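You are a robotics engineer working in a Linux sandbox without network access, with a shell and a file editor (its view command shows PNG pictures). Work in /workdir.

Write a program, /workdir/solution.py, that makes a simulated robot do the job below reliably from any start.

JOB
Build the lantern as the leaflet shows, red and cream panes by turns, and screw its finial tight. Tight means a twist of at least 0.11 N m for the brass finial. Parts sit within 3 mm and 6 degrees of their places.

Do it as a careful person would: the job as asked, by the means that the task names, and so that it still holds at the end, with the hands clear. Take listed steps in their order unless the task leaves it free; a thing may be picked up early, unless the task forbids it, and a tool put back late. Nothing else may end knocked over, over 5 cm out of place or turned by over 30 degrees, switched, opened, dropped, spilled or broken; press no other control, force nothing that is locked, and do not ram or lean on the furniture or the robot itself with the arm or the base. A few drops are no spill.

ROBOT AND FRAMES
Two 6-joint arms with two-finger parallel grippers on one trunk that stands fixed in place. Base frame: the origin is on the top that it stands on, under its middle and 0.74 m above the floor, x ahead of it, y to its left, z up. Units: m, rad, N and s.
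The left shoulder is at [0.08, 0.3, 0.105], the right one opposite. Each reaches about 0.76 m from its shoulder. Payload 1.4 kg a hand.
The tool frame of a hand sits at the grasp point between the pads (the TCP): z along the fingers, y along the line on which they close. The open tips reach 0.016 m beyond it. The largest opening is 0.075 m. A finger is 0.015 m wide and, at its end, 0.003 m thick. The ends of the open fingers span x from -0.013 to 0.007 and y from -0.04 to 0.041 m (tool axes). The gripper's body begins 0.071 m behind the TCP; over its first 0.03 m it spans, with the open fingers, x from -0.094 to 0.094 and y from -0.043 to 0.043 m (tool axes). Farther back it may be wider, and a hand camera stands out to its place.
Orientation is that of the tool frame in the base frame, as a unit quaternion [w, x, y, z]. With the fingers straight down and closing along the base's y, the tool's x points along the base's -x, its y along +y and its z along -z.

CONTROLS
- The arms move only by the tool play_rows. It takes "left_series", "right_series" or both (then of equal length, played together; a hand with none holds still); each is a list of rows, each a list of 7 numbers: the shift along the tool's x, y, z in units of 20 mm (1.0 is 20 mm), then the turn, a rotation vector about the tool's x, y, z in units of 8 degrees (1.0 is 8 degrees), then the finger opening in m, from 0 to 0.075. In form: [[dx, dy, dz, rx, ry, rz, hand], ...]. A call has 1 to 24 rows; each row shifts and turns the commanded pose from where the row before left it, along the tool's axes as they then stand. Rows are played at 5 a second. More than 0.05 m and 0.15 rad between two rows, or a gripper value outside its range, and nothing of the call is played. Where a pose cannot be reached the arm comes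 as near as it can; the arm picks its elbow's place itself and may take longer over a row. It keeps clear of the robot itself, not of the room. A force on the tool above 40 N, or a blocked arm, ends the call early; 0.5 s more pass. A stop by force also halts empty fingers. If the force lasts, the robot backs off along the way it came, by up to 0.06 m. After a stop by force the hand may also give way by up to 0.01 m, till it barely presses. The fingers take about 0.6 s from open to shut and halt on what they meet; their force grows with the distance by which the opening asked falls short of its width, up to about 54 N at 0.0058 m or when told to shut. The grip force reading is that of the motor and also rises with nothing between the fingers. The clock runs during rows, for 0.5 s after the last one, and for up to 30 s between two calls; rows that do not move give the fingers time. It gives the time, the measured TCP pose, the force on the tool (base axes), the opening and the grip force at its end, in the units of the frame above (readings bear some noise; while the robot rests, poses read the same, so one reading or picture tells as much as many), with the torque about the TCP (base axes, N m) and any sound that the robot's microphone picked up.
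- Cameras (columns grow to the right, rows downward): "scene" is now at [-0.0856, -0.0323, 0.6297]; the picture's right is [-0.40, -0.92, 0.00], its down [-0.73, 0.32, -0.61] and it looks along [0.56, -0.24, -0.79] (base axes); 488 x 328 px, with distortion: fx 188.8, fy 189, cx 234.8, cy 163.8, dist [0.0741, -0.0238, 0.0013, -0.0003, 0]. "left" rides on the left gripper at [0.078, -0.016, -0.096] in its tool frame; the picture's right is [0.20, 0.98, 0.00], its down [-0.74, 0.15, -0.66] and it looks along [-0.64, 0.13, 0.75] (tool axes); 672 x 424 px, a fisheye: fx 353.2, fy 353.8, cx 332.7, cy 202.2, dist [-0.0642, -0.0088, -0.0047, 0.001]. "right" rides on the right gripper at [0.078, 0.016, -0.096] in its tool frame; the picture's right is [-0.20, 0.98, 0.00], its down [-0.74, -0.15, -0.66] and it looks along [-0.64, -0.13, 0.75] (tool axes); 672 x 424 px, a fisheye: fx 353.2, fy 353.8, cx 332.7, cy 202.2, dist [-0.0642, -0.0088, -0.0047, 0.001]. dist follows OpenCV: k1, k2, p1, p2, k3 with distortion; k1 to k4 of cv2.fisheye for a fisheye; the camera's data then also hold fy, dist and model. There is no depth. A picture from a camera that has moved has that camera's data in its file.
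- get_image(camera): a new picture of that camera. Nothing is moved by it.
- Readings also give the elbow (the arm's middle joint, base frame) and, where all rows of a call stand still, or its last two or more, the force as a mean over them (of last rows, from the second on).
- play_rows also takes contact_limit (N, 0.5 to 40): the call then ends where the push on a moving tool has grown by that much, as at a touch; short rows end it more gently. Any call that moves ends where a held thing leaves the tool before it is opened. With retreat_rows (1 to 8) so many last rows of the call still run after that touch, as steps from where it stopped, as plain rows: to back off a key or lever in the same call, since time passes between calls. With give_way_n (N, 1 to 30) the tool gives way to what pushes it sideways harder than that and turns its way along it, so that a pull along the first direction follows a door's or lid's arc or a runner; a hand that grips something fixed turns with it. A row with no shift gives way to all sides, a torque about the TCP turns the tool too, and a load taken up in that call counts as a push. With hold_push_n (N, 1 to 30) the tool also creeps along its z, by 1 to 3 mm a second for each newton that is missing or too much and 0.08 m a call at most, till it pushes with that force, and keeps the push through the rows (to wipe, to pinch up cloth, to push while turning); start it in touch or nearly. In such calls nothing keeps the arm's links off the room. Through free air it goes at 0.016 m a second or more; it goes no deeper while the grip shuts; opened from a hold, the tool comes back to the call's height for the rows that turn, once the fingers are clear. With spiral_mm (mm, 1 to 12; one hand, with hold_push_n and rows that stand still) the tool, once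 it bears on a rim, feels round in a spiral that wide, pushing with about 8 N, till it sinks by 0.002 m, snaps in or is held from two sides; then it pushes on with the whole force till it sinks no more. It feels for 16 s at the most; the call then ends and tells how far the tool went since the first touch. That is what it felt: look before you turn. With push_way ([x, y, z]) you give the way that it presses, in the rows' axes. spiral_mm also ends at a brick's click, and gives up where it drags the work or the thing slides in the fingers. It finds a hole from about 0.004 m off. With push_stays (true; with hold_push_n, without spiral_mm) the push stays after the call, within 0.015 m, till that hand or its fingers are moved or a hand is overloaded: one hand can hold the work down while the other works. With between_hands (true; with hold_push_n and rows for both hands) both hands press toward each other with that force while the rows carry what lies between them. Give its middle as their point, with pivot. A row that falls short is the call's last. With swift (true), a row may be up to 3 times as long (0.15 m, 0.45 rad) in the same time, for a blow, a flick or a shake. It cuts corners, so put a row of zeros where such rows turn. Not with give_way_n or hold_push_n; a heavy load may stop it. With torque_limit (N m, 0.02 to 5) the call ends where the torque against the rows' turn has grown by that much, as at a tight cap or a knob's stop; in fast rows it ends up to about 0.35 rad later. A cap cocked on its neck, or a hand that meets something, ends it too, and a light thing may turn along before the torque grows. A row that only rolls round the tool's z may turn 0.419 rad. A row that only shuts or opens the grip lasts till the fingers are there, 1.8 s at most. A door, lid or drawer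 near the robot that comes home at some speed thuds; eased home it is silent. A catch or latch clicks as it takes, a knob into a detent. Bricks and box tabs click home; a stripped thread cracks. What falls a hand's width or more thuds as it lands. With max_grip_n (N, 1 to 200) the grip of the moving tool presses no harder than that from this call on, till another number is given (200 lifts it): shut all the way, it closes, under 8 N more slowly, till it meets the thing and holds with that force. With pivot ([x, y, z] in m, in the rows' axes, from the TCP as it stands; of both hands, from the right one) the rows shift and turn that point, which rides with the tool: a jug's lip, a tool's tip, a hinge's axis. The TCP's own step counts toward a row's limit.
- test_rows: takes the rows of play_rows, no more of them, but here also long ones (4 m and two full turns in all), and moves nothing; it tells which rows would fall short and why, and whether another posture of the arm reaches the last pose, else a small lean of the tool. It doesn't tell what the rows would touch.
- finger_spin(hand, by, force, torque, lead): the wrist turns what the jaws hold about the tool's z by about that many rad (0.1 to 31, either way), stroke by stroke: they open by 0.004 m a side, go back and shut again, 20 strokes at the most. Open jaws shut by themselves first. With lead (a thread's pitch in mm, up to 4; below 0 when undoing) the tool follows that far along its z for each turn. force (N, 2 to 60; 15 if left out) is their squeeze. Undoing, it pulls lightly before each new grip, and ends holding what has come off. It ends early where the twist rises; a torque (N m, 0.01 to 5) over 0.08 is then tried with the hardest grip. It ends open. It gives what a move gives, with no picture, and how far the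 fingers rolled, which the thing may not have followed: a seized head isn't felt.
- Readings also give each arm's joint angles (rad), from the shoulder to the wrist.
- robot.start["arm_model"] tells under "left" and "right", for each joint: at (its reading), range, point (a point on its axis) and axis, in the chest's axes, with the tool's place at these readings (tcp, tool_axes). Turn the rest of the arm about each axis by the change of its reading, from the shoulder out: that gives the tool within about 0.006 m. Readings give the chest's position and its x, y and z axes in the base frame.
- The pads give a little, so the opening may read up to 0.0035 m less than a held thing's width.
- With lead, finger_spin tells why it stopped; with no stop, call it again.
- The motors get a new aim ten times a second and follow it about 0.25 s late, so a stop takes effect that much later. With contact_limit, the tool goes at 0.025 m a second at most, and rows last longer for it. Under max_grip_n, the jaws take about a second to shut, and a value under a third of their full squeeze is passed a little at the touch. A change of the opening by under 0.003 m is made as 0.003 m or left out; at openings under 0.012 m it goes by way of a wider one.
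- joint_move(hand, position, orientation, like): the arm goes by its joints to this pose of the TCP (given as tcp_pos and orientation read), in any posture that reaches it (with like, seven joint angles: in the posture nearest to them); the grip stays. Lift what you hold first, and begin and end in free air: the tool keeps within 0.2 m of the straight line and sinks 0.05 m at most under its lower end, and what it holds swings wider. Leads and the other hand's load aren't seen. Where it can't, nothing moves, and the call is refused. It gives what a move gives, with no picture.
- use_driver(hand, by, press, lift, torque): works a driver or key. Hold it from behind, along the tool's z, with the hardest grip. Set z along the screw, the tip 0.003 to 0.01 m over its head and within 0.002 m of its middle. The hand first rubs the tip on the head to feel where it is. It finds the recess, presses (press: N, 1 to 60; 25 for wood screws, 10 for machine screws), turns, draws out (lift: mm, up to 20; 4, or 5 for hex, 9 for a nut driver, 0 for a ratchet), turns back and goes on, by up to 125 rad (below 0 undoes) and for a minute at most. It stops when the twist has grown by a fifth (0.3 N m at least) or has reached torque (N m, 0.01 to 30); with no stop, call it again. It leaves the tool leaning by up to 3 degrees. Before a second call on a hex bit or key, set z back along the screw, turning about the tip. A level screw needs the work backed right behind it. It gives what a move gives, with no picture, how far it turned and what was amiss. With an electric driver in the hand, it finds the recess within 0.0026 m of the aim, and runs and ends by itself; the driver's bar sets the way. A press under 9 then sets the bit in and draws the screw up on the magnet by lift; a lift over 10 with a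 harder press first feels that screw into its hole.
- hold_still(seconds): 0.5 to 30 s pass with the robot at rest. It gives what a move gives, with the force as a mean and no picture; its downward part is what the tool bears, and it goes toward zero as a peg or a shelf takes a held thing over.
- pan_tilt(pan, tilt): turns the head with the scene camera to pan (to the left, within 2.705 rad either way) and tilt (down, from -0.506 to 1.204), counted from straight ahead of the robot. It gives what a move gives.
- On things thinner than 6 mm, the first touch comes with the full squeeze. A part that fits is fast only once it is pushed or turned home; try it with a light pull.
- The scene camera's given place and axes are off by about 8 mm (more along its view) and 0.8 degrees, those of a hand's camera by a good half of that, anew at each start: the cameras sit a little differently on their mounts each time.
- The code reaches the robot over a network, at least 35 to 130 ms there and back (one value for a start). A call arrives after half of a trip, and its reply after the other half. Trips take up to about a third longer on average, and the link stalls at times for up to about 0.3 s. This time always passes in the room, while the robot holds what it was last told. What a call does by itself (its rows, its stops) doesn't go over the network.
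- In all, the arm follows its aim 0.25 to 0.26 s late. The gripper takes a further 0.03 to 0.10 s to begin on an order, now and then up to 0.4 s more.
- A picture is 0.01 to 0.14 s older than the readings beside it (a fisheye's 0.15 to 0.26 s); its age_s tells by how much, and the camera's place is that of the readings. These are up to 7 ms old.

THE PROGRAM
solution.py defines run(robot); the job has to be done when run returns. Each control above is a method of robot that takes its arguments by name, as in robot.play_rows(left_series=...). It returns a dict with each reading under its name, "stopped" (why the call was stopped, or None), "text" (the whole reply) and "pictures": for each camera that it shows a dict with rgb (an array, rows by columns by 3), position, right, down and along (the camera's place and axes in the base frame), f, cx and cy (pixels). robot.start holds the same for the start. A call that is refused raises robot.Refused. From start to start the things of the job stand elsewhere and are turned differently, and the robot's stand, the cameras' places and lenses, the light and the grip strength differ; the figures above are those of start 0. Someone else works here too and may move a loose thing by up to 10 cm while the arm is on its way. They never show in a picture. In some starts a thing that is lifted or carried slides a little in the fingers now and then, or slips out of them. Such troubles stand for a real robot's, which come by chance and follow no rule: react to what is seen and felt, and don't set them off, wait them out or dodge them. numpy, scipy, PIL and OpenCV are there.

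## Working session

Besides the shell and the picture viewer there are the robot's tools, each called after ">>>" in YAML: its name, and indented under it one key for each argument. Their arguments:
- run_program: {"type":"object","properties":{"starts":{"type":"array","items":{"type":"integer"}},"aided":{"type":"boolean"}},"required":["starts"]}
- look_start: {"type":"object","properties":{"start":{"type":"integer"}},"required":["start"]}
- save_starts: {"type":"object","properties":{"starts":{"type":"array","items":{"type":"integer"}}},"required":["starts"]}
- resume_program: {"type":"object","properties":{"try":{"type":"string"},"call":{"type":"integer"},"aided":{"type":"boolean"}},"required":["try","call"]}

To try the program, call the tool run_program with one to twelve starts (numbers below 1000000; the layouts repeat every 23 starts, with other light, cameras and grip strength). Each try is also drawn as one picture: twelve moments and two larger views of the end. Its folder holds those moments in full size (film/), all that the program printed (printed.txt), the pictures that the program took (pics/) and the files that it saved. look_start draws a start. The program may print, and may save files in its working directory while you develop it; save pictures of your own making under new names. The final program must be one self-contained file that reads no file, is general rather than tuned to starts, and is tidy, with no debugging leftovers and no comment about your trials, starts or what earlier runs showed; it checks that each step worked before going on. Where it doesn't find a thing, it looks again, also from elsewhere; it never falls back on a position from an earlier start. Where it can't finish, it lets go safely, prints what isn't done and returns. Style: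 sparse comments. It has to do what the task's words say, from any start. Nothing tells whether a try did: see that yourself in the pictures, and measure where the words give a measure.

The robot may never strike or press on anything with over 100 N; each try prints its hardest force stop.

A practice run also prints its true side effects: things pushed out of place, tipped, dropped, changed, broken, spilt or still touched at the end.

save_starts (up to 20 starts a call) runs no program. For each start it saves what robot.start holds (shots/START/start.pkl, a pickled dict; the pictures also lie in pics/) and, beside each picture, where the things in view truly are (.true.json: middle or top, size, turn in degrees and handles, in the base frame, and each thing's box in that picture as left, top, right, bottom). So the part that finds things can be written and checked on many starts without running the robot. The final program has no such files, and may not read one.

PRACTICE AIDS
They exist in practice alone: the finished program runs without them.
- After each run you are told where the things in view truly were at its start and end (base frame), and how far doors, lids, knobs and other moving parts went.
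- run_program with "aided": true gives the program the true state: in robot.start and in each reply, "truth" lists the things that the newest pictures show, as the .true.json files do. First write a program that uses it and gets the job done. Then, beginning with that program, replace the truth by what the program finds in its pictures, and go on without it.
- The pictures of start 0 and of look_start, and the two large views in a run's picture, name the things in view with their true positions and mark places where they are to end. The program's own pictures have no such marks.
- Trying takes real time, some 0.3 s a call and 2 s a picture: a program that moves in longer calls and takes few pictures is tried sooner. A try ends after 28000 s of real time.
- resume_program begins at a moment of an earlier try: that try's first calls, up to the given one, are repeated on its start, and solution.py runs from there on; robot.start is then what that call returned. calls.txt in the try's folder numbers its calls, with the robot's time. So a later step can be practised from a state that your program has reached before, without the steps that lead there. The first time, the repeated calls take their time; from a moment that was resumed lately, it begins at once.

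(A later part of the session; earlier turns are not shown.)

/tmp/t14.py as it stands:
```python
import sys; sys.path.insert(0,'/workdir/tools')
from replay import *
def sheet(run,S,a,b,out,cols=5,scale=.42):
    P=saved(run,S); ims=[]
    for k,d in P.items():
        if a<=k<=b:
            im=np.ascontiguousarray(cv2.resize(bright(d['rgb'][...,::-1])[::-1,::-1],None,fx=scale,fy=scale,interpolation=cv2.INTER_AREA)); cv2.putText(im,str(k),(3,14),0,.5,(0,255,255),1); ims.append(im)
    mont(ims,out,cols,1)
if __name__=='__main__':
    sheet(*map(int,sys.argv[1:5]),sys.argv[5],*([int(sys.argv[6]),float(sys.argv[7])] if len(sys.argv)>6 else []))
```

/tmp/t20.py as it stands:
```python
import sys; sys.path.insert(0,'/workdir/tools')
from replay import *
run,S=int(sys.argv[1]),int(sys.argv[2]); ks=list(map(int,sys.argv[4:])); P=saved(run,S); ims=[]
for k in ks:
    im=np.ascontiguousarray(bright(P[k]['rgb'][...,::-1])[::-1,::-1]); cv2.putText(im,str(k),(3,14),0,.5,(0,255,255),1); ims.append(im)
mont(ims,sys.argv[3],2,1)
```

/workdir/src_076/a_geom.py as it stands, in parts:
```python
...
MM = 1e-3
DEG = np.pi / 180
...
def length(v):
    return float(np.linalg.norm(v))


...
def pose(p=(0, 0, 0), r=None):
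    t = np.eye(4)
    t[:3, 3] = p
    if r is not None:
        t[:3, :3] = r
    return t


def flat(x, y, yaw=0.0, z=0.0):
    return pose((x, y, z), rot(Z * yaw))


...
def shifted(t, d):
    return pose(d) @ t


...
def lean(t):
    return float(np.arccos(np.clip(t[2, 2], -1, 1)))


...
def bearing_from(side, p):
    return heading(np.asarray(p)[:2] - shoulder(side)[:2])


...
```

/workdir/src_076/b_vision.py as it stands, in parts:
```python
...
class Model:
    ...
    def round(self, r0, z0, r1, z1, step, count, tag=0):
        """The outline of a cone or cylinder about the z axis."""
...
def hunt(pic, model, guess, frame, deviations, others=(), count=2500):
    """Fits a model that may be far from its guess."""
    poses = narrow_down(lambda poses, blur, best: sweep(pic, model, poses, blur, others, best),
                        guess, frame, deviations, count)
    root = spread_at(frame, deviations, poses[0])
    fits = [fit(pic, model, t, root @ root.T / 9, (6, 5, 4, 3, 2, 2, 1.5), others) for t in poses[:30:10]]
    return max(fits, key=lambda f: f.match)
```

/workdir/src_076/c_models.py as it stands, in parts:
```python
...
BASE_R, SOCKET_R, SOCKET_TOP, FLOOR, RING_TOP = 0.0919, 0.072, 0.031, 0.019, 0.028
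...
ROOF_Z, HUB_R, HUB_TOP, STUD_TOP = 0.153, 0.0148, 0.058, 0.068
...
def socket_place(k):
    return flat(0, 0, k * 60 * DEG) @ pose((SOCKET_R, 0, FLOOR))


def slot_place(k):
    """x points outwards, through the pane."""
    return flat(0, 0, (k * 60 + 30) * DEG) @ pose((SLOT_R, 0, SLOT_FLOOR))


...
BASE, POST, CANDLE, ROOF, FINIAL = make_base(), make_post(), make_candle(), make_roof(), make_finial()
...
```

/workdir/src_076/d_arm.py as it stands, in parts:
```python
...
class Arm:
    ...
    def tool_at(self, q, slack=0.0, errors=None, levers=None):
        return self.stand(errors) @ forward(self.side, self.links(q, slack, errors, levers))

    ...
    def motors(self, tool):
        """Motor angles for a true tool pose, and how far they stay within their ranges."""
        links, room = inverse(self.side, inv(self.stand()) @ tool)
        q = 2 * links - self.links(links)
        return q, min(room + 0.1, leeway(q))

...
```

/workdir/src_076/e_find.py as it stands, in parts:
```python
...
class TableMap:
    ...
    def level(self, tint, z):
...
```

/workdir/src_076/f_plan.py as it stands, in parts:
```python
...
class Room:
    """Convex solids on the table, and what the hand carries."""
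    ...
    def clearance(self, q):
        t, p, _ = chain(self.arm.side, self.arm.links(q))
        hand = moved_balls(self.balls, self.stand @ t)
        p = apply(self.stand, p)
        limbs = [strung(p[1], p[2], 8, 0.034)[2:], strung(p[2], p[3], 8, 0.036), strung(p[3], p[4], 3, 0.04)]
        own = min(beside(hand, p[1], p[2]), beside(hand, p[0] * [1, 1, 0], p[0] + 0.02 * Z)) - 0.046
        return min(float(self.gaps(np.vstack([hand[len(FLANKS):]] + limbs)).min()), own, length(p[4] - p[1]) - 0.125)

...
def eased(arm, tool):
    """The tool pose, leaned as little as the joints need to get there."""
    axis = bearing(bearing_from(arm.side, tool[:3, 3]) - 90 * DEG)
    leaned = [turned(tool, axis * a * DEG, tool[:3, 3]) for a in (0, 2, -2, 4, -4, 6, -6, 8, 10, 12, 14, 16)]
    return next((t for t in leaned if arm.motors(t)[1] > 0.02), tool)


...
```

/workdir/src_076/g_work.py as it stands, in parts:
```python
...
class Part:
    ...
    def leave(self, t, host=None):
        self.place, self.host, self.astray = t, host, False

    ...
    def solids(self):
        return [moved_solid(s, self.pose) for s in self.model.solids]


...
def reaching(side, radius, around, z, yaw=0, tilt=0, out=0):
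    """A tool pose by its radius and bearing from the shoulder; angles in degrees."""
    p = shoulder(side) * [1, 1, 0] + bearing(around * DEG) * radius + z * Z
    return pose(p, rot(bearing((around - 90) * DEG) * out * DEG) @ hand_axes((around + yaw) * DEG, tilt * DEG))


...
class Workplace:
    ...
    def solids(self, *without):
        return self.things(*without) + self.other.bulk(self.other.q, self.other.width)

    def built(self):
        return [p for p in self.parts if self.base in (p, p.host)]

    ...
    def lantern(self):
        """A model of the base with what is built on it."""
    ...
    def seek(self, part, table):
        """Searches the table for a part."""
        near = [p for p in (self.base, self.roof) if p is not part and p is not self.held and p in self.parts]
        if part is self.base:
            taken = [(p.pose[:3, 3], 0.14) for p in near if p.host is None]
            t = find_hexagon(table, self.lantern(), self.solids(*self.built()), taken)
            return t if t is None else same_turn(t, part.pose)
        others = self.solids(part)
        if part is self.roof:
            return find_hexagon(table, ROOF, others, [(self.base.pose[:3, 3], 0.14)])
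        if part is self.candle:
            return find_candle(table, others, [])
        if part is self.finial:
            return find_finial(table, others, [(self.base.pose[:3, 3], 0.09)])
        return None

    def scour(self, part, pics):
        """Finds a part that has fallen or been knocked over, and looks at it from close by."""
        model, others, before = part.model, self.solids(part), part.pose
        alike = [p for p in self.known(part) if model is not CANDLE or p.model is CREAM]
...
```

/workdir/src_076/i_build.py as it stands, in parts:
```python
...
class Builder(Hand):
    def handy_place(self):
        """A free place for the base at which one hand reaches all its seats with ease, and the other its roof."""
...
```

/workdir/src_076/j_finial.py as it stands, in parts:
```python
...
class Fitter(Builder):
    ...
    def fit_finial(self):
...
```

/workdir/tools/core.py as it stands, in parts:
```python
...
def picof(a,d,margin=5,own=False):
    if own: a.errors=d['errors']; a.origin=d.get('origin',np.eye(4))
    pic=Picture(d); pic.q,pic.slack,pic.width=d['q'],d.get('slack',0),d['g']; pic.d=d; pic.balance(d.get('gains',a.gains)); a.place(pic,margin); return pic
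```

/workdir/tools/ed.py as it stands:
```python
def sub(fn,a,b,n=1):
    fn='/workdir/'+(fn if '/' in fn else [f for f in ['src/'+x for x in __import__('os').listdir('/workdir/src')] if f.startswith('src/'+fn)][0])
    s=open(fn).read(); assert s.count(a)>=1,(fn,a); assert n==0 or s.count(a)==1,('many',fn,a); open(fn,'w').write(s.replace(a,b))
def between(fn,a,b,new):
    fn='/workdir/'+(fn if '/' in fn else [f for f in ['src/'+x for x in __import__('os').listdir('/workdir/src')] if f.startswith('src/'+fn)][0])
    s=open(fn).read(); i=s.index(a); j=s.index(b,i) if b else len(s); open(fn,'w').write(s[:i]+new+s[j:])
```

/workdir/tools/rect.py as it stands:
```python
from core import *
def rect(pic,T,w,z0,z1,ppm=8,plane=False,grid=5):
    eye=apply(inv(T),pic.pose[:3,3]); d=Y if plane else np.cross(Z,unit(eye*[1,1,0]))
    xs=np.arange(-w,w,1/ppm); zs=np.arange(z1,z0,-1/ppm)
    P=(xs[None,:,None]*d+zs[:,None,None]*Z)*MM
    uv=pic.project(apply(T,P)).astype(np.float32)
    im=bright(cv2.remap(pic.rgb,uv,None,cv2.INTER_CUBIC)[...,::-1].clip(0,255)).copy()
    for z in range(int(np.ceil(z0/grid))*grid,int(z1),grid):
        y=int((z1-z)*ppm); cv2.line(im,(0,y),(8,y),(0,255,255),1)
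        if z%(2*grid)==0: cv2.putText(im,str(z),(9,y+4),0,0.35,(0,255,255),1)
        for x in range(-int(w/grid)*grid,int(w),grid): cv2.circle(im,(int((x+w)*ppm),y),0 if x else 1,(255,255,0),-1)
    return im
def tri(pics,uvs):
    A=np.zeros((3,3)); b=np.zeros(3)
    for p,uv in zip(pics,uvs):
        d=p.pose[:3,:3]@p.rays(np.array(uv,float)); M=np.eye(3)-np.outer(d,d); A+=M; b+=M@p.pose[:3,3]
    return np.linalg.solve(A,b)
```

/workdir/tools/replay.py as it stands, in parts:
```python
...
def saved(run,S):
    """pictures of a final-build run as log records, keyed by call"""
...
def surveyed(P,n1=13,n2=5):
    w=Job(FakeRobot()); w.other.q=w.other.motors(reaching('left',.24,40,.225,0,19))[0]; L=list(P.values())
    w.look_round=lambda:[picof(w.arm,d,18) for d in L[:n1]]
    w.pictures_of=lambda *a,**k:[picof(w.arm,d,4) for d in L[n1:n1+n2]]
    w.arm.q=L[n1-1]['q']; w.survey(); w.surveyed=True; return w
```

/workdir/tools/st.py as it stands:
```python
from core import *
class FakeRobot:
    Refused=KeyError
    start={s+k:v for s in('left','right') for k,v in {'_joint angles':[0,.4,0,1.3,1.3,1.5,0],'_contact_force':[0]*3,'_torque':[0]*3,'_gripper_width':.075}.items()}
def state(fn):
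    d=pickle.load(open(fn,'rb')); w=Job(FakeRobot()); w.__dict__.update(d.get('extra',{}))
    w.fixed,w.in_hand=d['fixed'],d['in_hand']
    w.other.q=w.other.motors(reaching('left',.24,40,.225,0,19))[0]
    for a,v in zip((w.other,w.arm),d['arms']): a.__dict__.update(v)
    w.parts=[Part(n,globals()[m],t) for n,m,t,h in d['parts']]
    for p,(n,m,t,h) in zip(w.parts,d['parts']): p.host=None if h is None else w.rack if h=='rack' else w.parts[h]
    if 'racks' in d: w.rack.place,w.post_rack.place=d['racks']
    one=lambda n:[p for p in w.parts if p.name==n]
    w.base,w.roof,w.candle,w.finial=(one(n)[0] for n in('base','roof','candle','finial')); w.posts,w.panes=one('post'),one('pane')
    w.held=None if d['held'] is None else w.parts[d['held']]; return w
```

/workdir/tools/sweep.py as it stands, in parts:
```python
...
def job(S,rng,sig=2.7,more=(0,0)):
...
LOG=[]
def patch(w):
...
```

View /workdir/runs/078_start156/film.png

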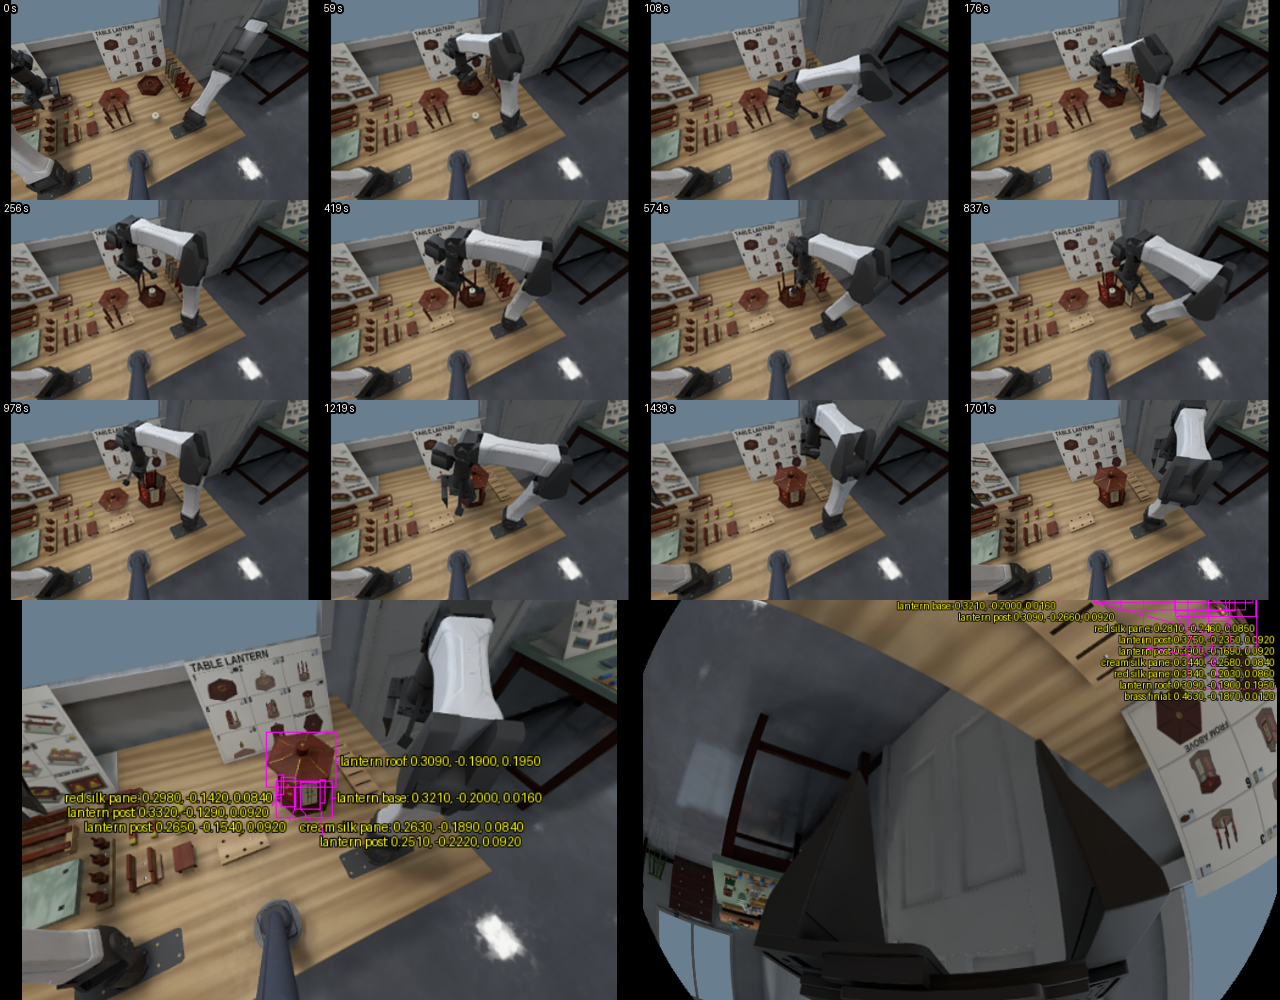

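View /workdir/runs/078_start136/film.png

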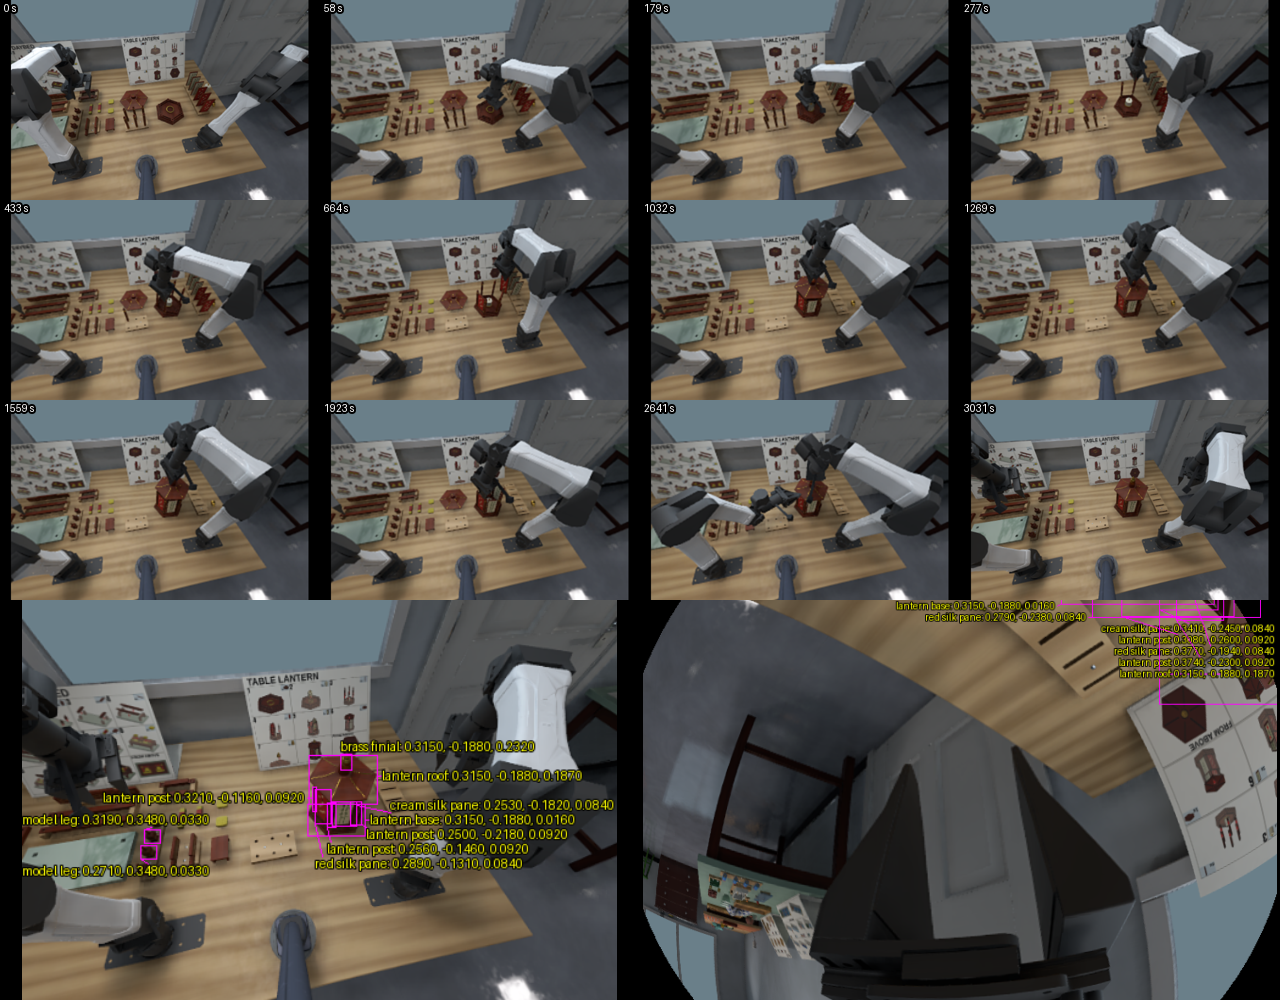

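```bash
cd /workdir; python3 - <<'EOF'
import glob,os
ks=sorted((int(os.path.basename(f).split('_')[0]),os.path.basename(f).split('_')[1][0]) for f in glob.glob('runs/078_start156/pics/*.png'))
print(' '.join(f'{k}{c}' for k,c in ks if k>600))
EOF
python3 /tmp/t14.py 78 156 660 860 /tmp/v1.png 6 .36; sed -n 640,800p runs/078_start156/calls.txt | awk '{printf "%s:%s%s ", $1, $2, substr($4,1,1)}'
```

```text
612r 616r 623r 628r 639r 657r 660r 665r 670r 681r 705r 708r 711r 714r 716r 719r 721r 723r 725r 733r 736r 740r 747r 761r 762r 765r 770r 773r 777r 793r 795r 798r 800r 803r 806r 809r 811r 813r 815r 817r 822r 824r 826r 828r 832r 835r 837r 839r 841r 843r 846l 849l 851l 853l 858l 869l 879l 888r 890r 892r 894r 896r 898r 901r 903r 905r 907r 909r 914r 916r 918r 920r 922r 925r 928r 930r 932r 934r 936r 940r 943r 945r 947r 949r 952r 955r 957r 959r 961r 963r 967r 969r 971r 973r 976r 979r 982r 984r 986r 988r 990r 995r 997r 999r 1002r 1005r 1007r 1009r 1012r 1014r
640:994.0p 641:994.9p 642:995.8p 643:996.6p 644:999.7p 645:1000.5p 646:1001.4p 647:1002.2p 648:1003.1p 649:1008.5p 650:1012.4p 651:1013.6p 652:1015.9p 653:1016.0g 654:1022.4p 655:1025.0p 656:1025.1g 657:1030.6p 658:1030.8g 659:1036.5p 660:1038.1p 661:1038.2g 662:1043.7p 663:1043.9g 664:1049.6p 665:1051.3p 666:1051.4g 667:1056.7p 668:1056.8g 669:1061.9p 670:1062.0g 671:1066.9p 672:1067.1g 673:1068.0j 674:1070.0p 675:1070.9p 676:1071.8p 677:1072.6p 678:1073.5p 679:1074.5p 680:1074.6g 681:1076.8p 682:1080.2p 683:1080.3g 684:1091.7p 685:1095.9p 686:1096.0g 687:1097.3j 688:1098.4p 689:1099.2p 690:1100.0p 691:1100.9p 692:1101.9p 693:1102.1g 694:1103.3p 695:1104.2p 696:1105.0p 697:1107.9p 698:1108.8p 699:1109.6p 700:1110.5p 701:1111.3p 702:1112.2p 703:1113.0p 704:1115.0p 705:1116.3p 706:1118.7p 707:1118.9g 708:1119.1g 709:1128.4p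 710:1130.2p 711:1130.3g 712:1131.2j 713:1133.3p 714:1134.2p 715:1135.2p 716:1135.3g 717:1138.2p 718:1140.9p 719:1141.0g 720:1154.5p 721:1157.3p 722:1157.5g 723:1158.5j 724:1160.4p 725:1161.2p 726:1162.1p 727:1162.9p 728:1163.8p 729:1165.8p 730:1167.1p 731:1169.7p 732:1170.9p 733:1171.9p 734:1183.9j 735:1186.1p 736:1195.7p 737:1199.8p 738:1199.9g 739:1202.8p 740:1203.0g 741:1208.8p 742:1209.8p 743:1210.0g 744:1214.6p 745:1214.7g 746:1219.1p 747:1219.3g 748:1225.3p 749:1226.3p 750:1226.5g 751:1232.3p 752:1235.0p 753:1235.1g 754:1238.2p 755:1238.3g 756:1241.0p 757:1241.2g 758:1244.0p 759:1244.2g 760:1246.9p 761:1247.0g 762:1261.0j 763:1263.2p 764:1268.7p 765:1269.8p 766:1269.9g 767:1272.8p 768:1273.0g 769:1276.1p 770:1276.2g 771:1281.0p 772:1281.2g 773:1287.0p 774:1290.0p 775:1290.1g 776:1295.8p 777:1297.1p 778:1297.2g 779:1300.1p 780:1300.2g 781:1302.9p 782:1303.1g 783:1306.0p 784:1306.1g 785:1308.8p 786:1308.9g 787:1313.9p 788:1315.2p 789:1315.3g 790:1321.5p 791:1325.3p 792:1325.5g 793:1328.6p 794:1328.8g 795:1332.0p 796:1332.2g 797:1334.7j 798:1336.2p 799:1337.0p 800:1338.1p 
```

View /tmp/v1.png

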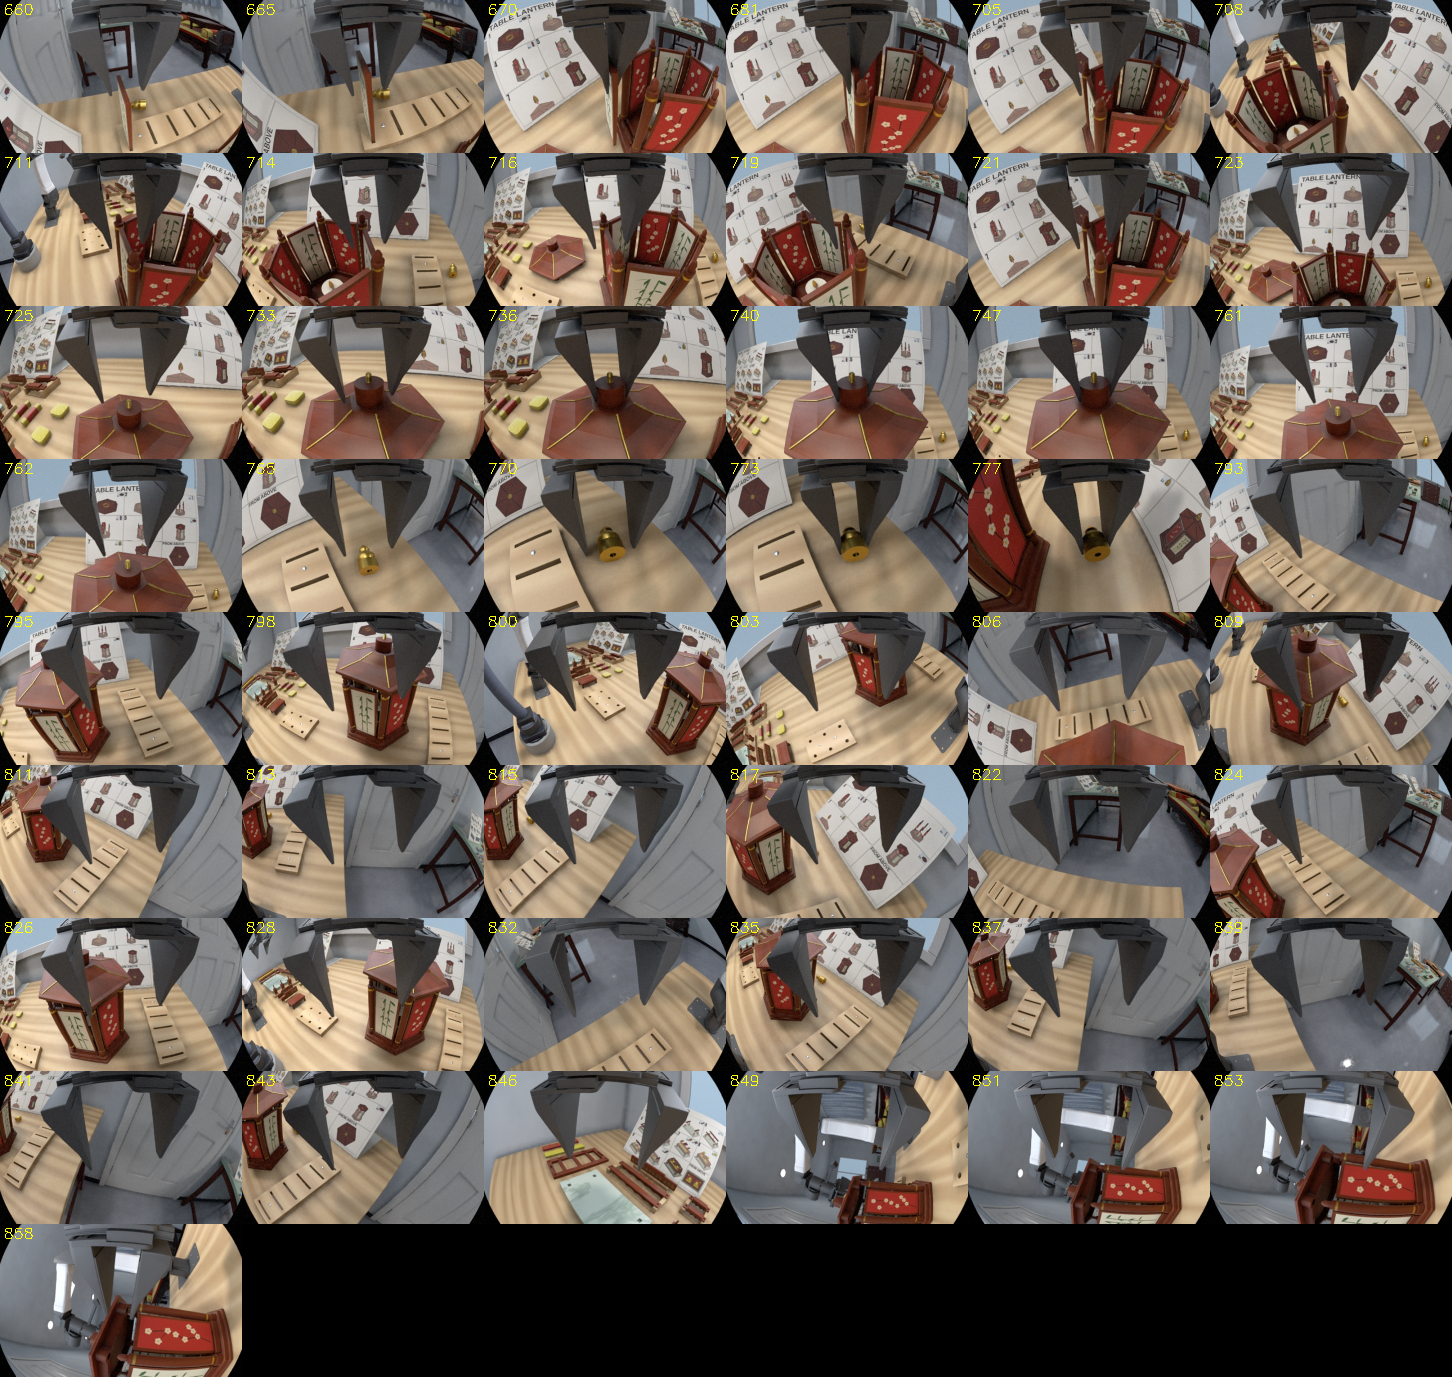

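```bash
cd /workdir; cat src/f_plan.py; cat > /tmp/t34.py <<'EOF'
import sys; sys.path.insert(0,'/workdir/tools')
from replay import *
np.set_printoptions(precision=4,suppress=True,linewidth=180)
P=saved(78,156); w=surveyed(P); arm=w.arm
w.base.leave(flat(.321,-.2,141*DEG)); w.candle.leave(pose(Z*FLOOR),w.base)
for k,p in enumerate(w.posts): p.leave(socket_place(k),w.base)
for k,p in enumerate(w.panes): p.leave(slot_place(k),w.base)
w.roof.leave(pose(Z*ROOF_Z),w.base)
pic=picof(arm,P[723],4); w.roof.leave(flat(.39,.02,0))
f=hunt(pic,w.lantern(),w.base.pose,w.base.pose,np.r_[10*MM,10*MM,2*MM,.5*DEG,.5*DEG,3*DEG]); print(f.match,f.pose[:3,3]); w.base.leave(level(f.pose)); w.roof.leave(pose(Z*ROOF_Z),w.base)
if __name__=='__main__':
  print((arm.errors[:6]/DEG).round(1))
  for k in (762,795,798,809):
    pic=picof(arm,P[k],4); f=hunt(pic,ROOF,w.roof.pose,w.roof.pose,np.r_[8*MM,8*MM,5*MM,3*DEG,3*DEG,3*DEG]); print(k,'%.2f'%f.match,(f.pose-w.roof.pose)[:3,3]/MM,lean(f.pose)/DEG)
  for k in (765,773,777,793):
    q=P[k]['q']; t=arm.tool_at(q); print(k,(q/DEG).round(1),t[:3,3],'z',t[:3,2],'clear lantern',Room(arm,[s for p in w.built() for s in p.solids()],None,.048).clearance(q)/MM, 'roof',Room(arm,w.roof.solids(),None,.048).clearance(q)/MM)
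EOF
python3 /tmp/t34.py; python3 /tmp/t20.py 78 156 /tmp/v2.png 762 777 795 798
```

```text
# ---------------------------------------------------------------- keeping clear

@functools.lru_cache(64)
def hand_balls(opening):
    """Balls (x, y, z, radius) that outline the hand, in the tool's axes."""
    rows = []
    for s in (-1, 1):
        c = finger_corners(opening, s)
        for i in range(len(c)):
            count = 2 + int((FINGER_BACK - FINGER[i, 1]) / 0.014)
            rows += [strung(c[i, 0], c[i, 2], count), strung(c[i, 1], c[i, 3], count)]
            if i:
                rows += [strung(c[i - 1, k], c[i, k], n)[1:-1] for k, n in enumerate((3, 3, 6, 3))]
    rows += [strung((-0.084, y, -0.074), (0.002, y, -0.074), 5, 0.012) for y in np.linspace(-0.04, 0.04, 5)]
    rows += [strung((-0.01, 0, -0.1), (0.07, 0.016, -0.1), 5, 0.007), [[0.083, 0.016, -0.1, 0.019]],
             strung((-0.044, 0, -0.11), (-0.044, 0, -0.17), 3, 0.038)]
    return np.vstack(rows)


# The robot keeps the flanks of its hand this far off its own shoulder.
FLANKS = np.array([[-0.044, -0.06, -0.075, 0.035], [-0.044, 0.06, -0.075, 0.035]])


def beside(balls, a, b):
    """The least distance of balls from a line between two points."""
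    t = np.clip((balls[:, :3] - a) @ (b - a) / length(b - a) ** 2, 0, 1)
    return float((np.linalg.norm(balls[:, :3] - a - np.outer(t, b - a), axis=1) - balls[:, 3]).min())


class Room:
    """Convex solids on the table, and what the hand carries."""

    def __init__(self, arm, solids, load=None, opening=None):
        self.arm, self.stand, self.load = arm, arm.stand(), load
        self.stacks = {count: np.float32(np.vstack([s for s in solids if len(s) == count]) * [1, 1, 1, -1])
                       for count in set(map(len, solids))}
        hand = hand_balls(round(arm.opening if opening is None else opening, 3)) * [1, SIGN[arm.side], 1, 1]
        self.balls = np.vstack([FLANKS, hand] + ([] if load is None else [load]))

    def gaps(self, balls, table=True):
        points = np.ones((4, len(balls)), np.float32)
        points[:3] = balls[:, :3].T
        gaps = [(planes @ points).reshape(-1, count, len(balls)).max(1).min(0) for count, planes in self.stacks.items()]
        return np.min(gaps + [points[2]] * table, 0) - balls[:, 3]

    def clearance(self, q):
        t, p, _ = chain(self.arm.side, self.arm.links(q))
        hand = moved_balls(self.balls, self.stand @ t)
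        p = apply(self.stand, p)
        limbs = [strung(p[1], p[2], 8, 0.034)[2:], strung(p[2], p[3], 8, 0.036), strung(p[3], p[4], 3, 0.04)]
        own = min(beside(hand, p[1], p[2]), beside(hand, p[0] * [1, 1, 0], p[0] + 0.02 * Z)) - 0.046
        return min(float(self.gaps(np.vstack([hand[len(FLANKS):]] + limbs)).min()), own, length(p[4] - p[1]) - 0.125)

    def keeping(self, margin, start, goal):
        """A test for legs of a way that keeps a margin, but for near its ends."""
        ends = [(q, min(self.clearance(q), margin) - 0.002) for q in (start, goal)]

        def free(a, b):
            t, span = 0.0, apart(a, b)
            while t < 1:
                q = a + (b - a) * t
                spare = self.clearance(q) - min([margin] + [c + 0.12 * apart(q, e) for e, c in ends])
                if spare < 0:
                    return False
                t += max(spare, 0.008) / (span + 1e-9)
            return True

        return free

    def risen(self, q, margin):
        """Motor angles straight above others, as far up as it takes to gain a margin."""
        tool, first = self.arm.tool_at(q), self.clearance(q)
        most = first
        for height in np.arange(0.006, 0.07, 0.006):
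            above, spare = self.arm.motors(eased(self.arm, shifted(tool, Z * height)))
            clear = self.clearance(above)
            if most > margin or clear < first - 0.002 or spare < 0.01:
                break
            if clear > most + MM:
                q, most = above, clear
        return q

    def route(self, start, goal, margin):
        """Motor angles that lead from start to goal, or None."""
        if self.keeping(margin, start, goal)(start, goal):
            return [goal]
        first, last = self.risen(start, margin), self.risen(goal, margin)
        free, rng = self.keeping(margin, first, last), np.random.default_rng(0)
        if free(first, last):
            return [first, last, goal]
        path = self.explore(first, last, free, rng)
        if path and self.load is not None:
            paths = [path] + [self.explore(first, last, free, rng, rise) for rise in (0.2, 0.4)]
            path = min((self.lowered(p, free, rng, 200) for p in paths if p), key=lambda p: p[0])[1]
            path = self.lowered(path, free, rng, 600)[1]
        return path and path + [goal]

    def paced(self, start, path):
        """Steps along a path, short where things are near; each leg first takes up the joints' friction."""
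        steps = []
        for a, b in zip([start] + path, path):
            done, span = 0.0, apart(a, b)
            if span:
                steps.append(a + np.clip(b - a, -0.1 * DEG, 0.1 * DEG))
            while done < span:
                done = min(span, done + max(1.3 * self.clearance(steps[-1]), 0.014))
                steps.append(a + (b - a) * done / span)
        return steps

    def explore(self, start, goal, free, rng, rise=1.0):
        trees = [[(start, None)], [(goal, None)]]
        for n in range(1200):
            q = self.sample(rng, start, goal, min(1.0, 0.3 + n / 100), rise)
            if q is None:
                continue
            joined = []
            for tree in trees:
                near = sorted(tree, key=lambda node: apart(node[0], q))[:3]
                parent = next((node for node in near if free(node[0], q)), None)
                if parent is not None:
                    tree.append((q, parent))
                    joined.append(tree[-1])
            if len(joined) == 2:
                return shortened(lineage(joined[0])[::-1] + lineage(joined[1])[1:], free)
        return None

    def lowered(self, path, free, rng, tries):
        """Bends a path so that the load keeps low and near the straight way; gives its cost too."""
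        def carried(q):
            return apply(self.arm.tool_at(q), self.load[:, :3].mean(0))

        def toll(q):
            return 1 + beside(np.r_[carried(q), 0][None], *ends) / 0.02 + (0.04 / max(self.clearance(q), MM)) ** 2

        def cost(qs, tolls):
            return sum((apart(a, b) * (s + t)) ** 2 for a, b, s, t in zip(qs, qs[1:], tolls, tolls[1:]))

        path, ends = list(path), (carried(path[0]), carried(path[-1]) + MM)
        while len(path) < 8:
            k = np.argmax([apart(a, b) for a, b in zip(path, path[1:])])
            path.insert(k + 1, (path[k] + path[k + 1]) / 2)
        tolls = [toll(q) for q in path]
        for k in rng.integers(1, len(path) - 1, tries):
            a, old, b = path[k - 1:k + 2]
            q = old + rng.uniform() ** 2 * (0.5 * (a + b) - old + rng.normal(0, 0.12, 6))
            near = [tolls[k - 1], toll(q), tolls[k + 1]]
            better = cost([a, q, b], near) < cost([a, old, b], tolls[k - 1:k + 2])
            if better and leeway(q) > 0.03 and free(a, q) and free(q, b):
                path[k], tolls[k] = q, near[1]
        return cost(path, tolls), path

    def sample(self, rng, start, goal, wide, rise):
        t = self.arm.tool_at(start + (goal - start) * np.clip(rng.uniform(-0.4, 1.4), 0, 1))
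        p = t[:3, 3] + wide * np.r_[rng.normal(0, 0.07, 2), rise * rng.uniform(-0.02, 0.2)]
        t = pose(p, rot(bearing(bearing_from(self.arm.side, p) - 90 * DEG) * rng.uniform(-5, 45) * DEG * wide * rise)
                 @ rot(Z * rng.normal(0, 0.6 * wide)) @ t[:3, :3])
        q, room = self.arm.motors(t)
        return q if room > 0.02 and self.clearance(q) > 0.004 else None


def apart(a, b):
    """At most how far any point of the hand moves between two sets of motor angles."""
    return length((a - b) * [0.5, 0.5, 0.5, 0.4, 0.35, 0.15])


def lineage(node):
    return [node[0]] + (lineage(node[1]) if node[1] is not None else [])


def shortened(path, free):
    for _ in range(2):
        path = [q for a, b in zip(path, path[1:]) for q in (a, (a + b) / 2)] + path[-1:]
        out, i = [path[0]], 0
        while i < len(path) - 1:
            i = next((k for k in range(len(path) - 1, i + 1, -1) if free(path[i], path[k])), i + 1)
            out.append(path[i])
        path = out
    return path


def eased(arm, tool):
    """The tool pose, leaned as little as the joints need to get there."""
    axis = bearing(bearing_from(arm.side, tool[:3, 3]) - 90 * DEG)
    leaned = [turned(tool, axis * a * DEG, tool[:3, 3]) for a in (0, 2, -2, 4, -4, 6, -6, 8, 10, 12, 14, 16)]
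    return next((t for t in leaned if arm.motors(t)[1] > 0.02), tool)


def views_of(arm, point, distances):
    """Tool poses from which the camera sees a point in the open part of its picture."""
    around = bearing_from(arm.side, point)
    ray = arm.mount()[:3, :3] @ unit([0, -0.22, 1])
    for yaw, tilt, out, distance in itertools.product(range(-100, 101, 20), (-20, -5, 10, 25), (0, 10, 20), distances):
        r = rot(bearing(around - 90 * DEG) * out * DEG) @ hand_axes(around + yaw * DEG, tilt * DEG)
        yield pose(point - r @ (arm.mount()[:3, 3] + ray * distance), r)
0.6253521126760564 [ 0.31   -0.1984  0.0001]
[ 0.   0.5  0.4  1.6 -1.8 -4.8]
762 0.86 [ 1.7507 -0.4105  0.0965] 0.12639723553221657
795 0.28 [  6.8446 -10.3125  -6.685 ] 5.726294751356632
798 0.25 [  2.9442 -12.8251 -13.8814] 2.073857009197655
809 0.86 [ 2.3417 -5.2308 12.1635] 8.80004860599112
765 [-24.4  34.1  75.4  68.5  92.   -4. ] [ 0.3986 -0.462   0.0581] z [ 0.0103 -0.0034 -0.9999] clear lantern 41.969191282987595 roof 41.969191282987595
773 [-24.2  35.8  80.5  62.1  91.8  -3.9] [ 0.3999 -0.4606  0.0245] z [ 0.007   0.0013 -1.    ] clear lantern 8.40576458722353 roof 8.40576458722353
777 [ 21.4  34.9  79.1  64.4  90.4 -70.4] [ 0.4522 -0.1866  0.0355] z [-0.0048  0.0171 -0.9998] clear lantern 9.546509981155394 roof 9.546509981155394
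793 [-36.9 -26.  106.9  83.4  92.6   6. ] [ 0.1781 -0.3925  0.1963] z [ 0.1934 -0.1527 -0.9692] clear lantern 35.24951371717027 roof 35.24951371717027
```

View /tmp/v2.png

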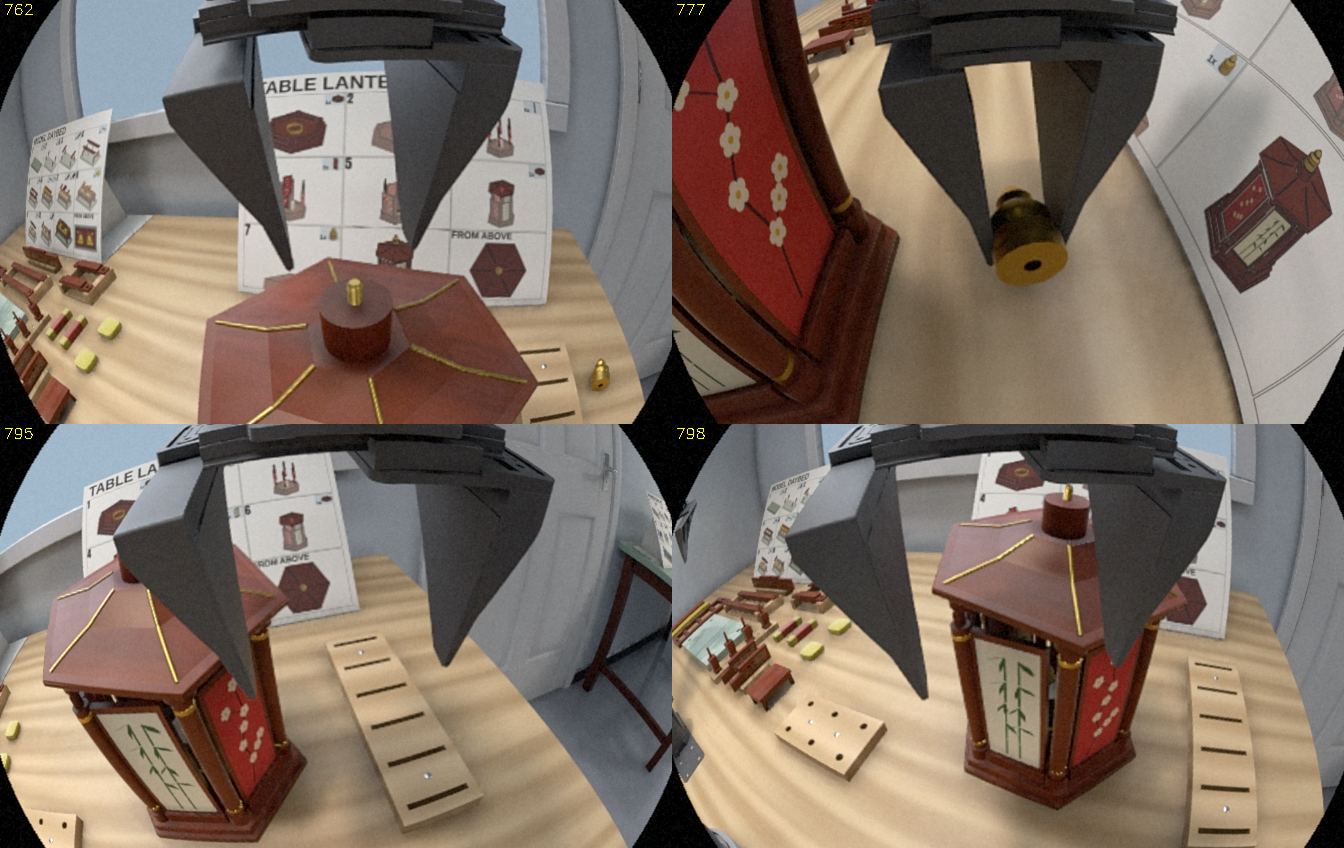

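```bash
cd /workdir; cat > /tmp/t35.py <<'EOF'
import sys; sys.path.insert(0,'/tmp')
from t34 import *
t=arm.tool_at(P[777]['q']); t=shifted(t,-Z*.018)
for op in (.044,.075):
    room=Room(arm,w.roof.solids(),None,op)
    print(op,[(int(h*1000),round(room.clearance(arm.motors(eased(arm,shifted(t,Z*h)))[0])/MM,1)) for h in np.arange(0,.15,.012)])
EOF
python3 /tmp/t35.py
cd tools; python3 - <<'EOF'
from ed import *
sub('i_','''        if part is self.finial:
            # The left arm will reach for the roof from its side.
            return [(cost + 60 * max(0.0, t[1, 3] - self.base.pose[1, 3]), t) for cost, t in spots]
        return spots
''','''        if part is self.finial:
            # The hand has to keep from under the eave, and the left arm will reach for the roof from its side.
            offs = [(t - self.base.pose)[:2, 3] for _, t in spots]
            return [(cost + 200 * max(0.0, 0.2 - length(off)) + 60 * max(0.0, off[1]), t)
                    for (cost, t), off in zip(spots, offs)]
        return spots
''')
EOF
cd ..; cat > /tmp/sw5.py <<'EOF'
import sys; sys.path.insert(0,'/workdir/tools')
import sweep as SW
from st import *
import time
for a in sys.argv[1:]:
    S,seed=map(int,a.split(':')); rng=np.random.default_rng(seed); SW.LOG.clear(); t0=time.time()
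    try: w=SW.job(S,rng)
    except Exception as e: print(S,'skip'); continue
    SW.patch(w); w.candle.leave(pose(Z*FLOOR),w.base); w.base.leave(w.handy_place())
    for k,p in enumerate(w.posts): p.leave(socket_place(k),w.base)
    for k,p in enumerate(w.panes): p.leave(slot_place(k),w.base)
    w.roof.leave(pose(Z*ROOF_Z),w.base); w.arm.q=w.arm.motors(reaching('right',.25,bearing_from('right',w.base.pose[:3,3])/DEG,.26,0,20))[0]
    sd=w.set_down
    def set_down(t): SW.LOG.append('set %s d %.3f out %.3f lean %.0f'%((t[:2,3]).round(2),length((t-w.base.pose)[:2,3]),w.rack.pose[1,3]-t[1,3],lean(t)/DEG)); sd(t)
    w.set_down=set_down; f0=w.finial.pose
    try: w.fit_finial(); r='ok'
    except Trouble as e: r='FAIL %s'%e
    print(seed,'S',S,'fin',f0[:2,3].round(2),'out %.3f'%(w.rack.pose[1,3]-f0[1,3]),r,SW.LOG,'%.0fs'%(time.time()-t0),flush=True)
EOF
(timeout 150 python3 /tmp/sw5.py 156:1 156:2 156:3 156:4 213:1 213:2 157:1 157:2 17:1 17:2 5:1 5:2 24:1 24:3 > /tmp/o1 2>&1 &) ; timeout 150 python3 /tmp/sw5.py 156:5 156:6 0:1 0:2 7:1 7:2 14:1 14:2 124:1 149:1 8:1 8:2 16:1 16:2 > /tmp/o2 2>&1; sleep 1; cat /tmp/o1 /tmp/o2
```

```text
0.6253521126760564 [ 0.31   -0.1984  0.0001]
0.044 [(0, 1.3), (12, 9.5), (24, 9.5), (36, 10.5), (48, 11.1), (60, 4.4), (72, 4.4), (84, 4.4), (96, 4.6), (108, 10.1), (120, 11.5), (132, 13.3), (144, 16.5)]
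0.075 [(0, 1.2), (12, 9.5), (24, 9.5), (36, 10.5), (48, 11.1), (60, 4.4), (72, 2.4), (84, -2.0), (96, -0.4), (108, 1.6), (120, 2.0), (132, 2.2), (144, 6.2)]
1 S 156 fin [ 0.42 -0.44] out 0.062 ok ['pinch 33/112'] 6s
2 S 156 fin [ 0.41 -0.45] out 0.063 ok ['MAKESHIFT finial w25', 'set [ 0.23 -0.46] d 0.273 out 0.077 lean 90', 'pinch 31/112', 'stroke spare -0.006 clear 0.0111'] 13s
3 S 156 fin [ 0.42 -0.44] out 0.063 ok ['MAKESHIFT finial w25', 'set [ 0.19 -0.45] d 0.283 out 0.070 lean 90', 'pinch 31/112'] 14s
4 S 156 fin [ 0.39 -0.46] out 0.078 ok ['MAKESHIFT finial w25', 'set [ 0.23 -0.46] d 0.273 out 0.077 lean 90', 'pinch 32/112'] 12s
1 S 213 fin [ 0.4  -0.58] out 0.098 ok ['MAKESHIFT finial w25', 'set [ 0.16 -0.47] d 0.237 out -0.014 lean 90', 'pinch 46/112'] 11s
2 S 213 fin [ 0.39 -0.58] out 0.099 ok ['MAKESHIFT finial w25', 'set [ 0.16 -0.47] d 0.237 out -0.014 lean 90', 'pinch 46/112', 'stroke spare -0.006 clear 0.0111'] 11s
1 S 157 fin [ 0.38 -0.48] out 0.101 ok ['MAKESHIFT finial w25', 'set [ 0.23 -0.46] d 0.273 out 0.077 lean 90', 'pinch 33/112'] 13s
2 S 157 fin [ 0.38 -0.48] out 0.102 ok ['MAKESHIFT finial w25', 'set [ 0.23 -0.46] d 0.273 out 0.077 lean 90', 'pinch 31/112', 'stroke spare -0.006 clear 0.0111'] 12s
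1 S 17 fin [ 0.33 -0.44] out 0.107 ok ['pinch 10/78'] 7s
2 S 17 fin [ 0.33 -0.41] out 0.073 ok ['pinch 9/78', 'stroke spare -0.006 clear 0.0111'] 7s
1 S 5 fin [ 0.38 -0.47] out 0.087 ok ['MAKESHIFT finial w25', 'set [ 0.23 -0.46] d 0.280 out 0.077 lean 90', 'pinch 23/112'] 12s
5 S 156 fin [ 0.41 -0.44] out 0.062 ok ['pinch 30/112'] 6s
6 S 156 fin [ 0.43 -0.48] out 0.095 ok ['MAKESHIFT finial w25', 'set [ 0.19 -0.45] d 0.283 out 0.070 lean 90', 'pinch 30/112'] 13s
1 S 0 fin [ 0.34 -0.44] out 0.063 ok ['pinch 33/112'] 6s
2 S 0 fin [ 0.33 -0.45] out 0.064 ok ['MAKESHIFT finial w25', 'set [ 0.23 -0.46] d 0.273 out 0.077 lean 90', 'pinch 31/112', 'stroke spare -0.006 clear 0.0111'] 13s
1 S 7 fin [ 0.3  -0.49] out 0.105 ok ['pinch 33/112'] 7s
2 S 7 fin [ 0.27 -0.47] out 0.091 ok ['MAKESHIFT finial w25', 'set [ 0.23 -0.46] d 0.273 out 0.077 lean 90', 'pinch 31/112', 'stroke spare -0.006 clear 0.0111'] 13s
1 S 14 fin [ 0.3  -0.48] out 0.100 ok ['pinch 23/112'] 6s
2 S 14 fin [ 0.27 -0.47] out 0.092 ok ['MAKESHIFT finial w25', 'set [ 0.23 -0.46] d 0.280 out 0.077 lean 90', 'pinch 22/112', 'stroke spare -0.006 clear 0.0111'] 13s
1 S 124 fin [ 0.32 -0.57] out 0.086 ok ['MAKESHIFT finial w25', 'set [ 0.16 -0.47] d 0.230 out -0.014 lean 90', 'pinch 48/112'] 11s
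1 S 149 fin [ 0.23 -0.59] out 0.109 ok ['pinch 48/112'] 5s
1 S 8 fin [ 0.24 -0.48] out 0.093 ok ['pinch 33/112'] 6s
2 S 8 fin [ 0.23 -0.48] out 0.094 ok ['pinch 31/112', 'stroke spare -0.006 clear 0.0111'] 5s
1 S 16 fin [ 0.4  -0.48] out 0.102 ok ['MAKESHIFT finial w25', 'set [ 0.23 -0.46] d 0.273 out 0.077 lean 90', 'pinch 33/112'] 12s
2 S 16 fin [ 0.4  -0.48] out 0.101 ok ['MAKESHIFT finial w25', 'set [ 0.23 -0.46] d 0.273 out 0.077 lean 90', 'pinch 31/112', 'stroke spare -0.006 clear 0.0111'] 12s
```

```bash
cd /workdir; python3 - <<'EOF'
import glob,os
for S in (136,):
    ks=sorted((int(os.path.basename(f).split('_')[0]),os.path.basename(f).split('_')[1][0]) for f in glob.glob(f'runs/078_start{S}/pics/*.png'))
    print(' '.join(f'{k}{c}' for k,c in ks if k>600))
EOF
python3 /tmp/t14.py 78 136 690 1500 /tmp/v1.png 7 .31
```

```text
603r 624r 627r 632r 637r 644r 679r 682r 684r 688r 690r 693r 695r 697r 699r 706r 709r 713r 728r 841r 863r 971r 987r 1082r 1105r 1123r 1138r 1236r 1250r 1343r 1364r 1444r 1448r 1450r 1452r 1454r 1457r 1473r 1485r 1487r 1489r 1492r 1494r 1496r 1498r 1501r 1503r 1505r 1507r 1509r 1511r 1513r 1520r 1523r 1526r 1532r 1544r 1550r 1552r 1554r 1556r 1558r 1560r 1562r 1565r 1567r 1569r 1571r 1573r 1575r 1577r 1587r 1590r 1592r 1598r 1612r 1615r 1620r 1623r 1625r 1630r 1648r 1650r 1652r 1655r 1657r 1660r 1662r 1665r 1677r 1689r 1691r 1694r 1696r 1699r 1701r 1703r 1705r 1712r 1715r 1723r 1725r 1728r 1730r 1732r 1734r 1736r 1739r 1741r 1743r 1745r 1747r 1749r 1751r 1753r 1756r 1758r 1761r 1763r 1765r 1767r 1778r 1781r 1785r 1792r 1806r 1807r 1810r 1815r 1818r 1821r 1835l 1838l 1840l 1842l 1848l 1853l 1858r 1863r 1866r 1869r 1887r 1889r 1891r 1893r 1896r 1899r 1901r 1903r 1905r 1907r 1909r 1912r 1917r 1926r 1932r 1936r 1969r 1998r 2032r 2065r 2095r 2130r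 2141r 2164r
```

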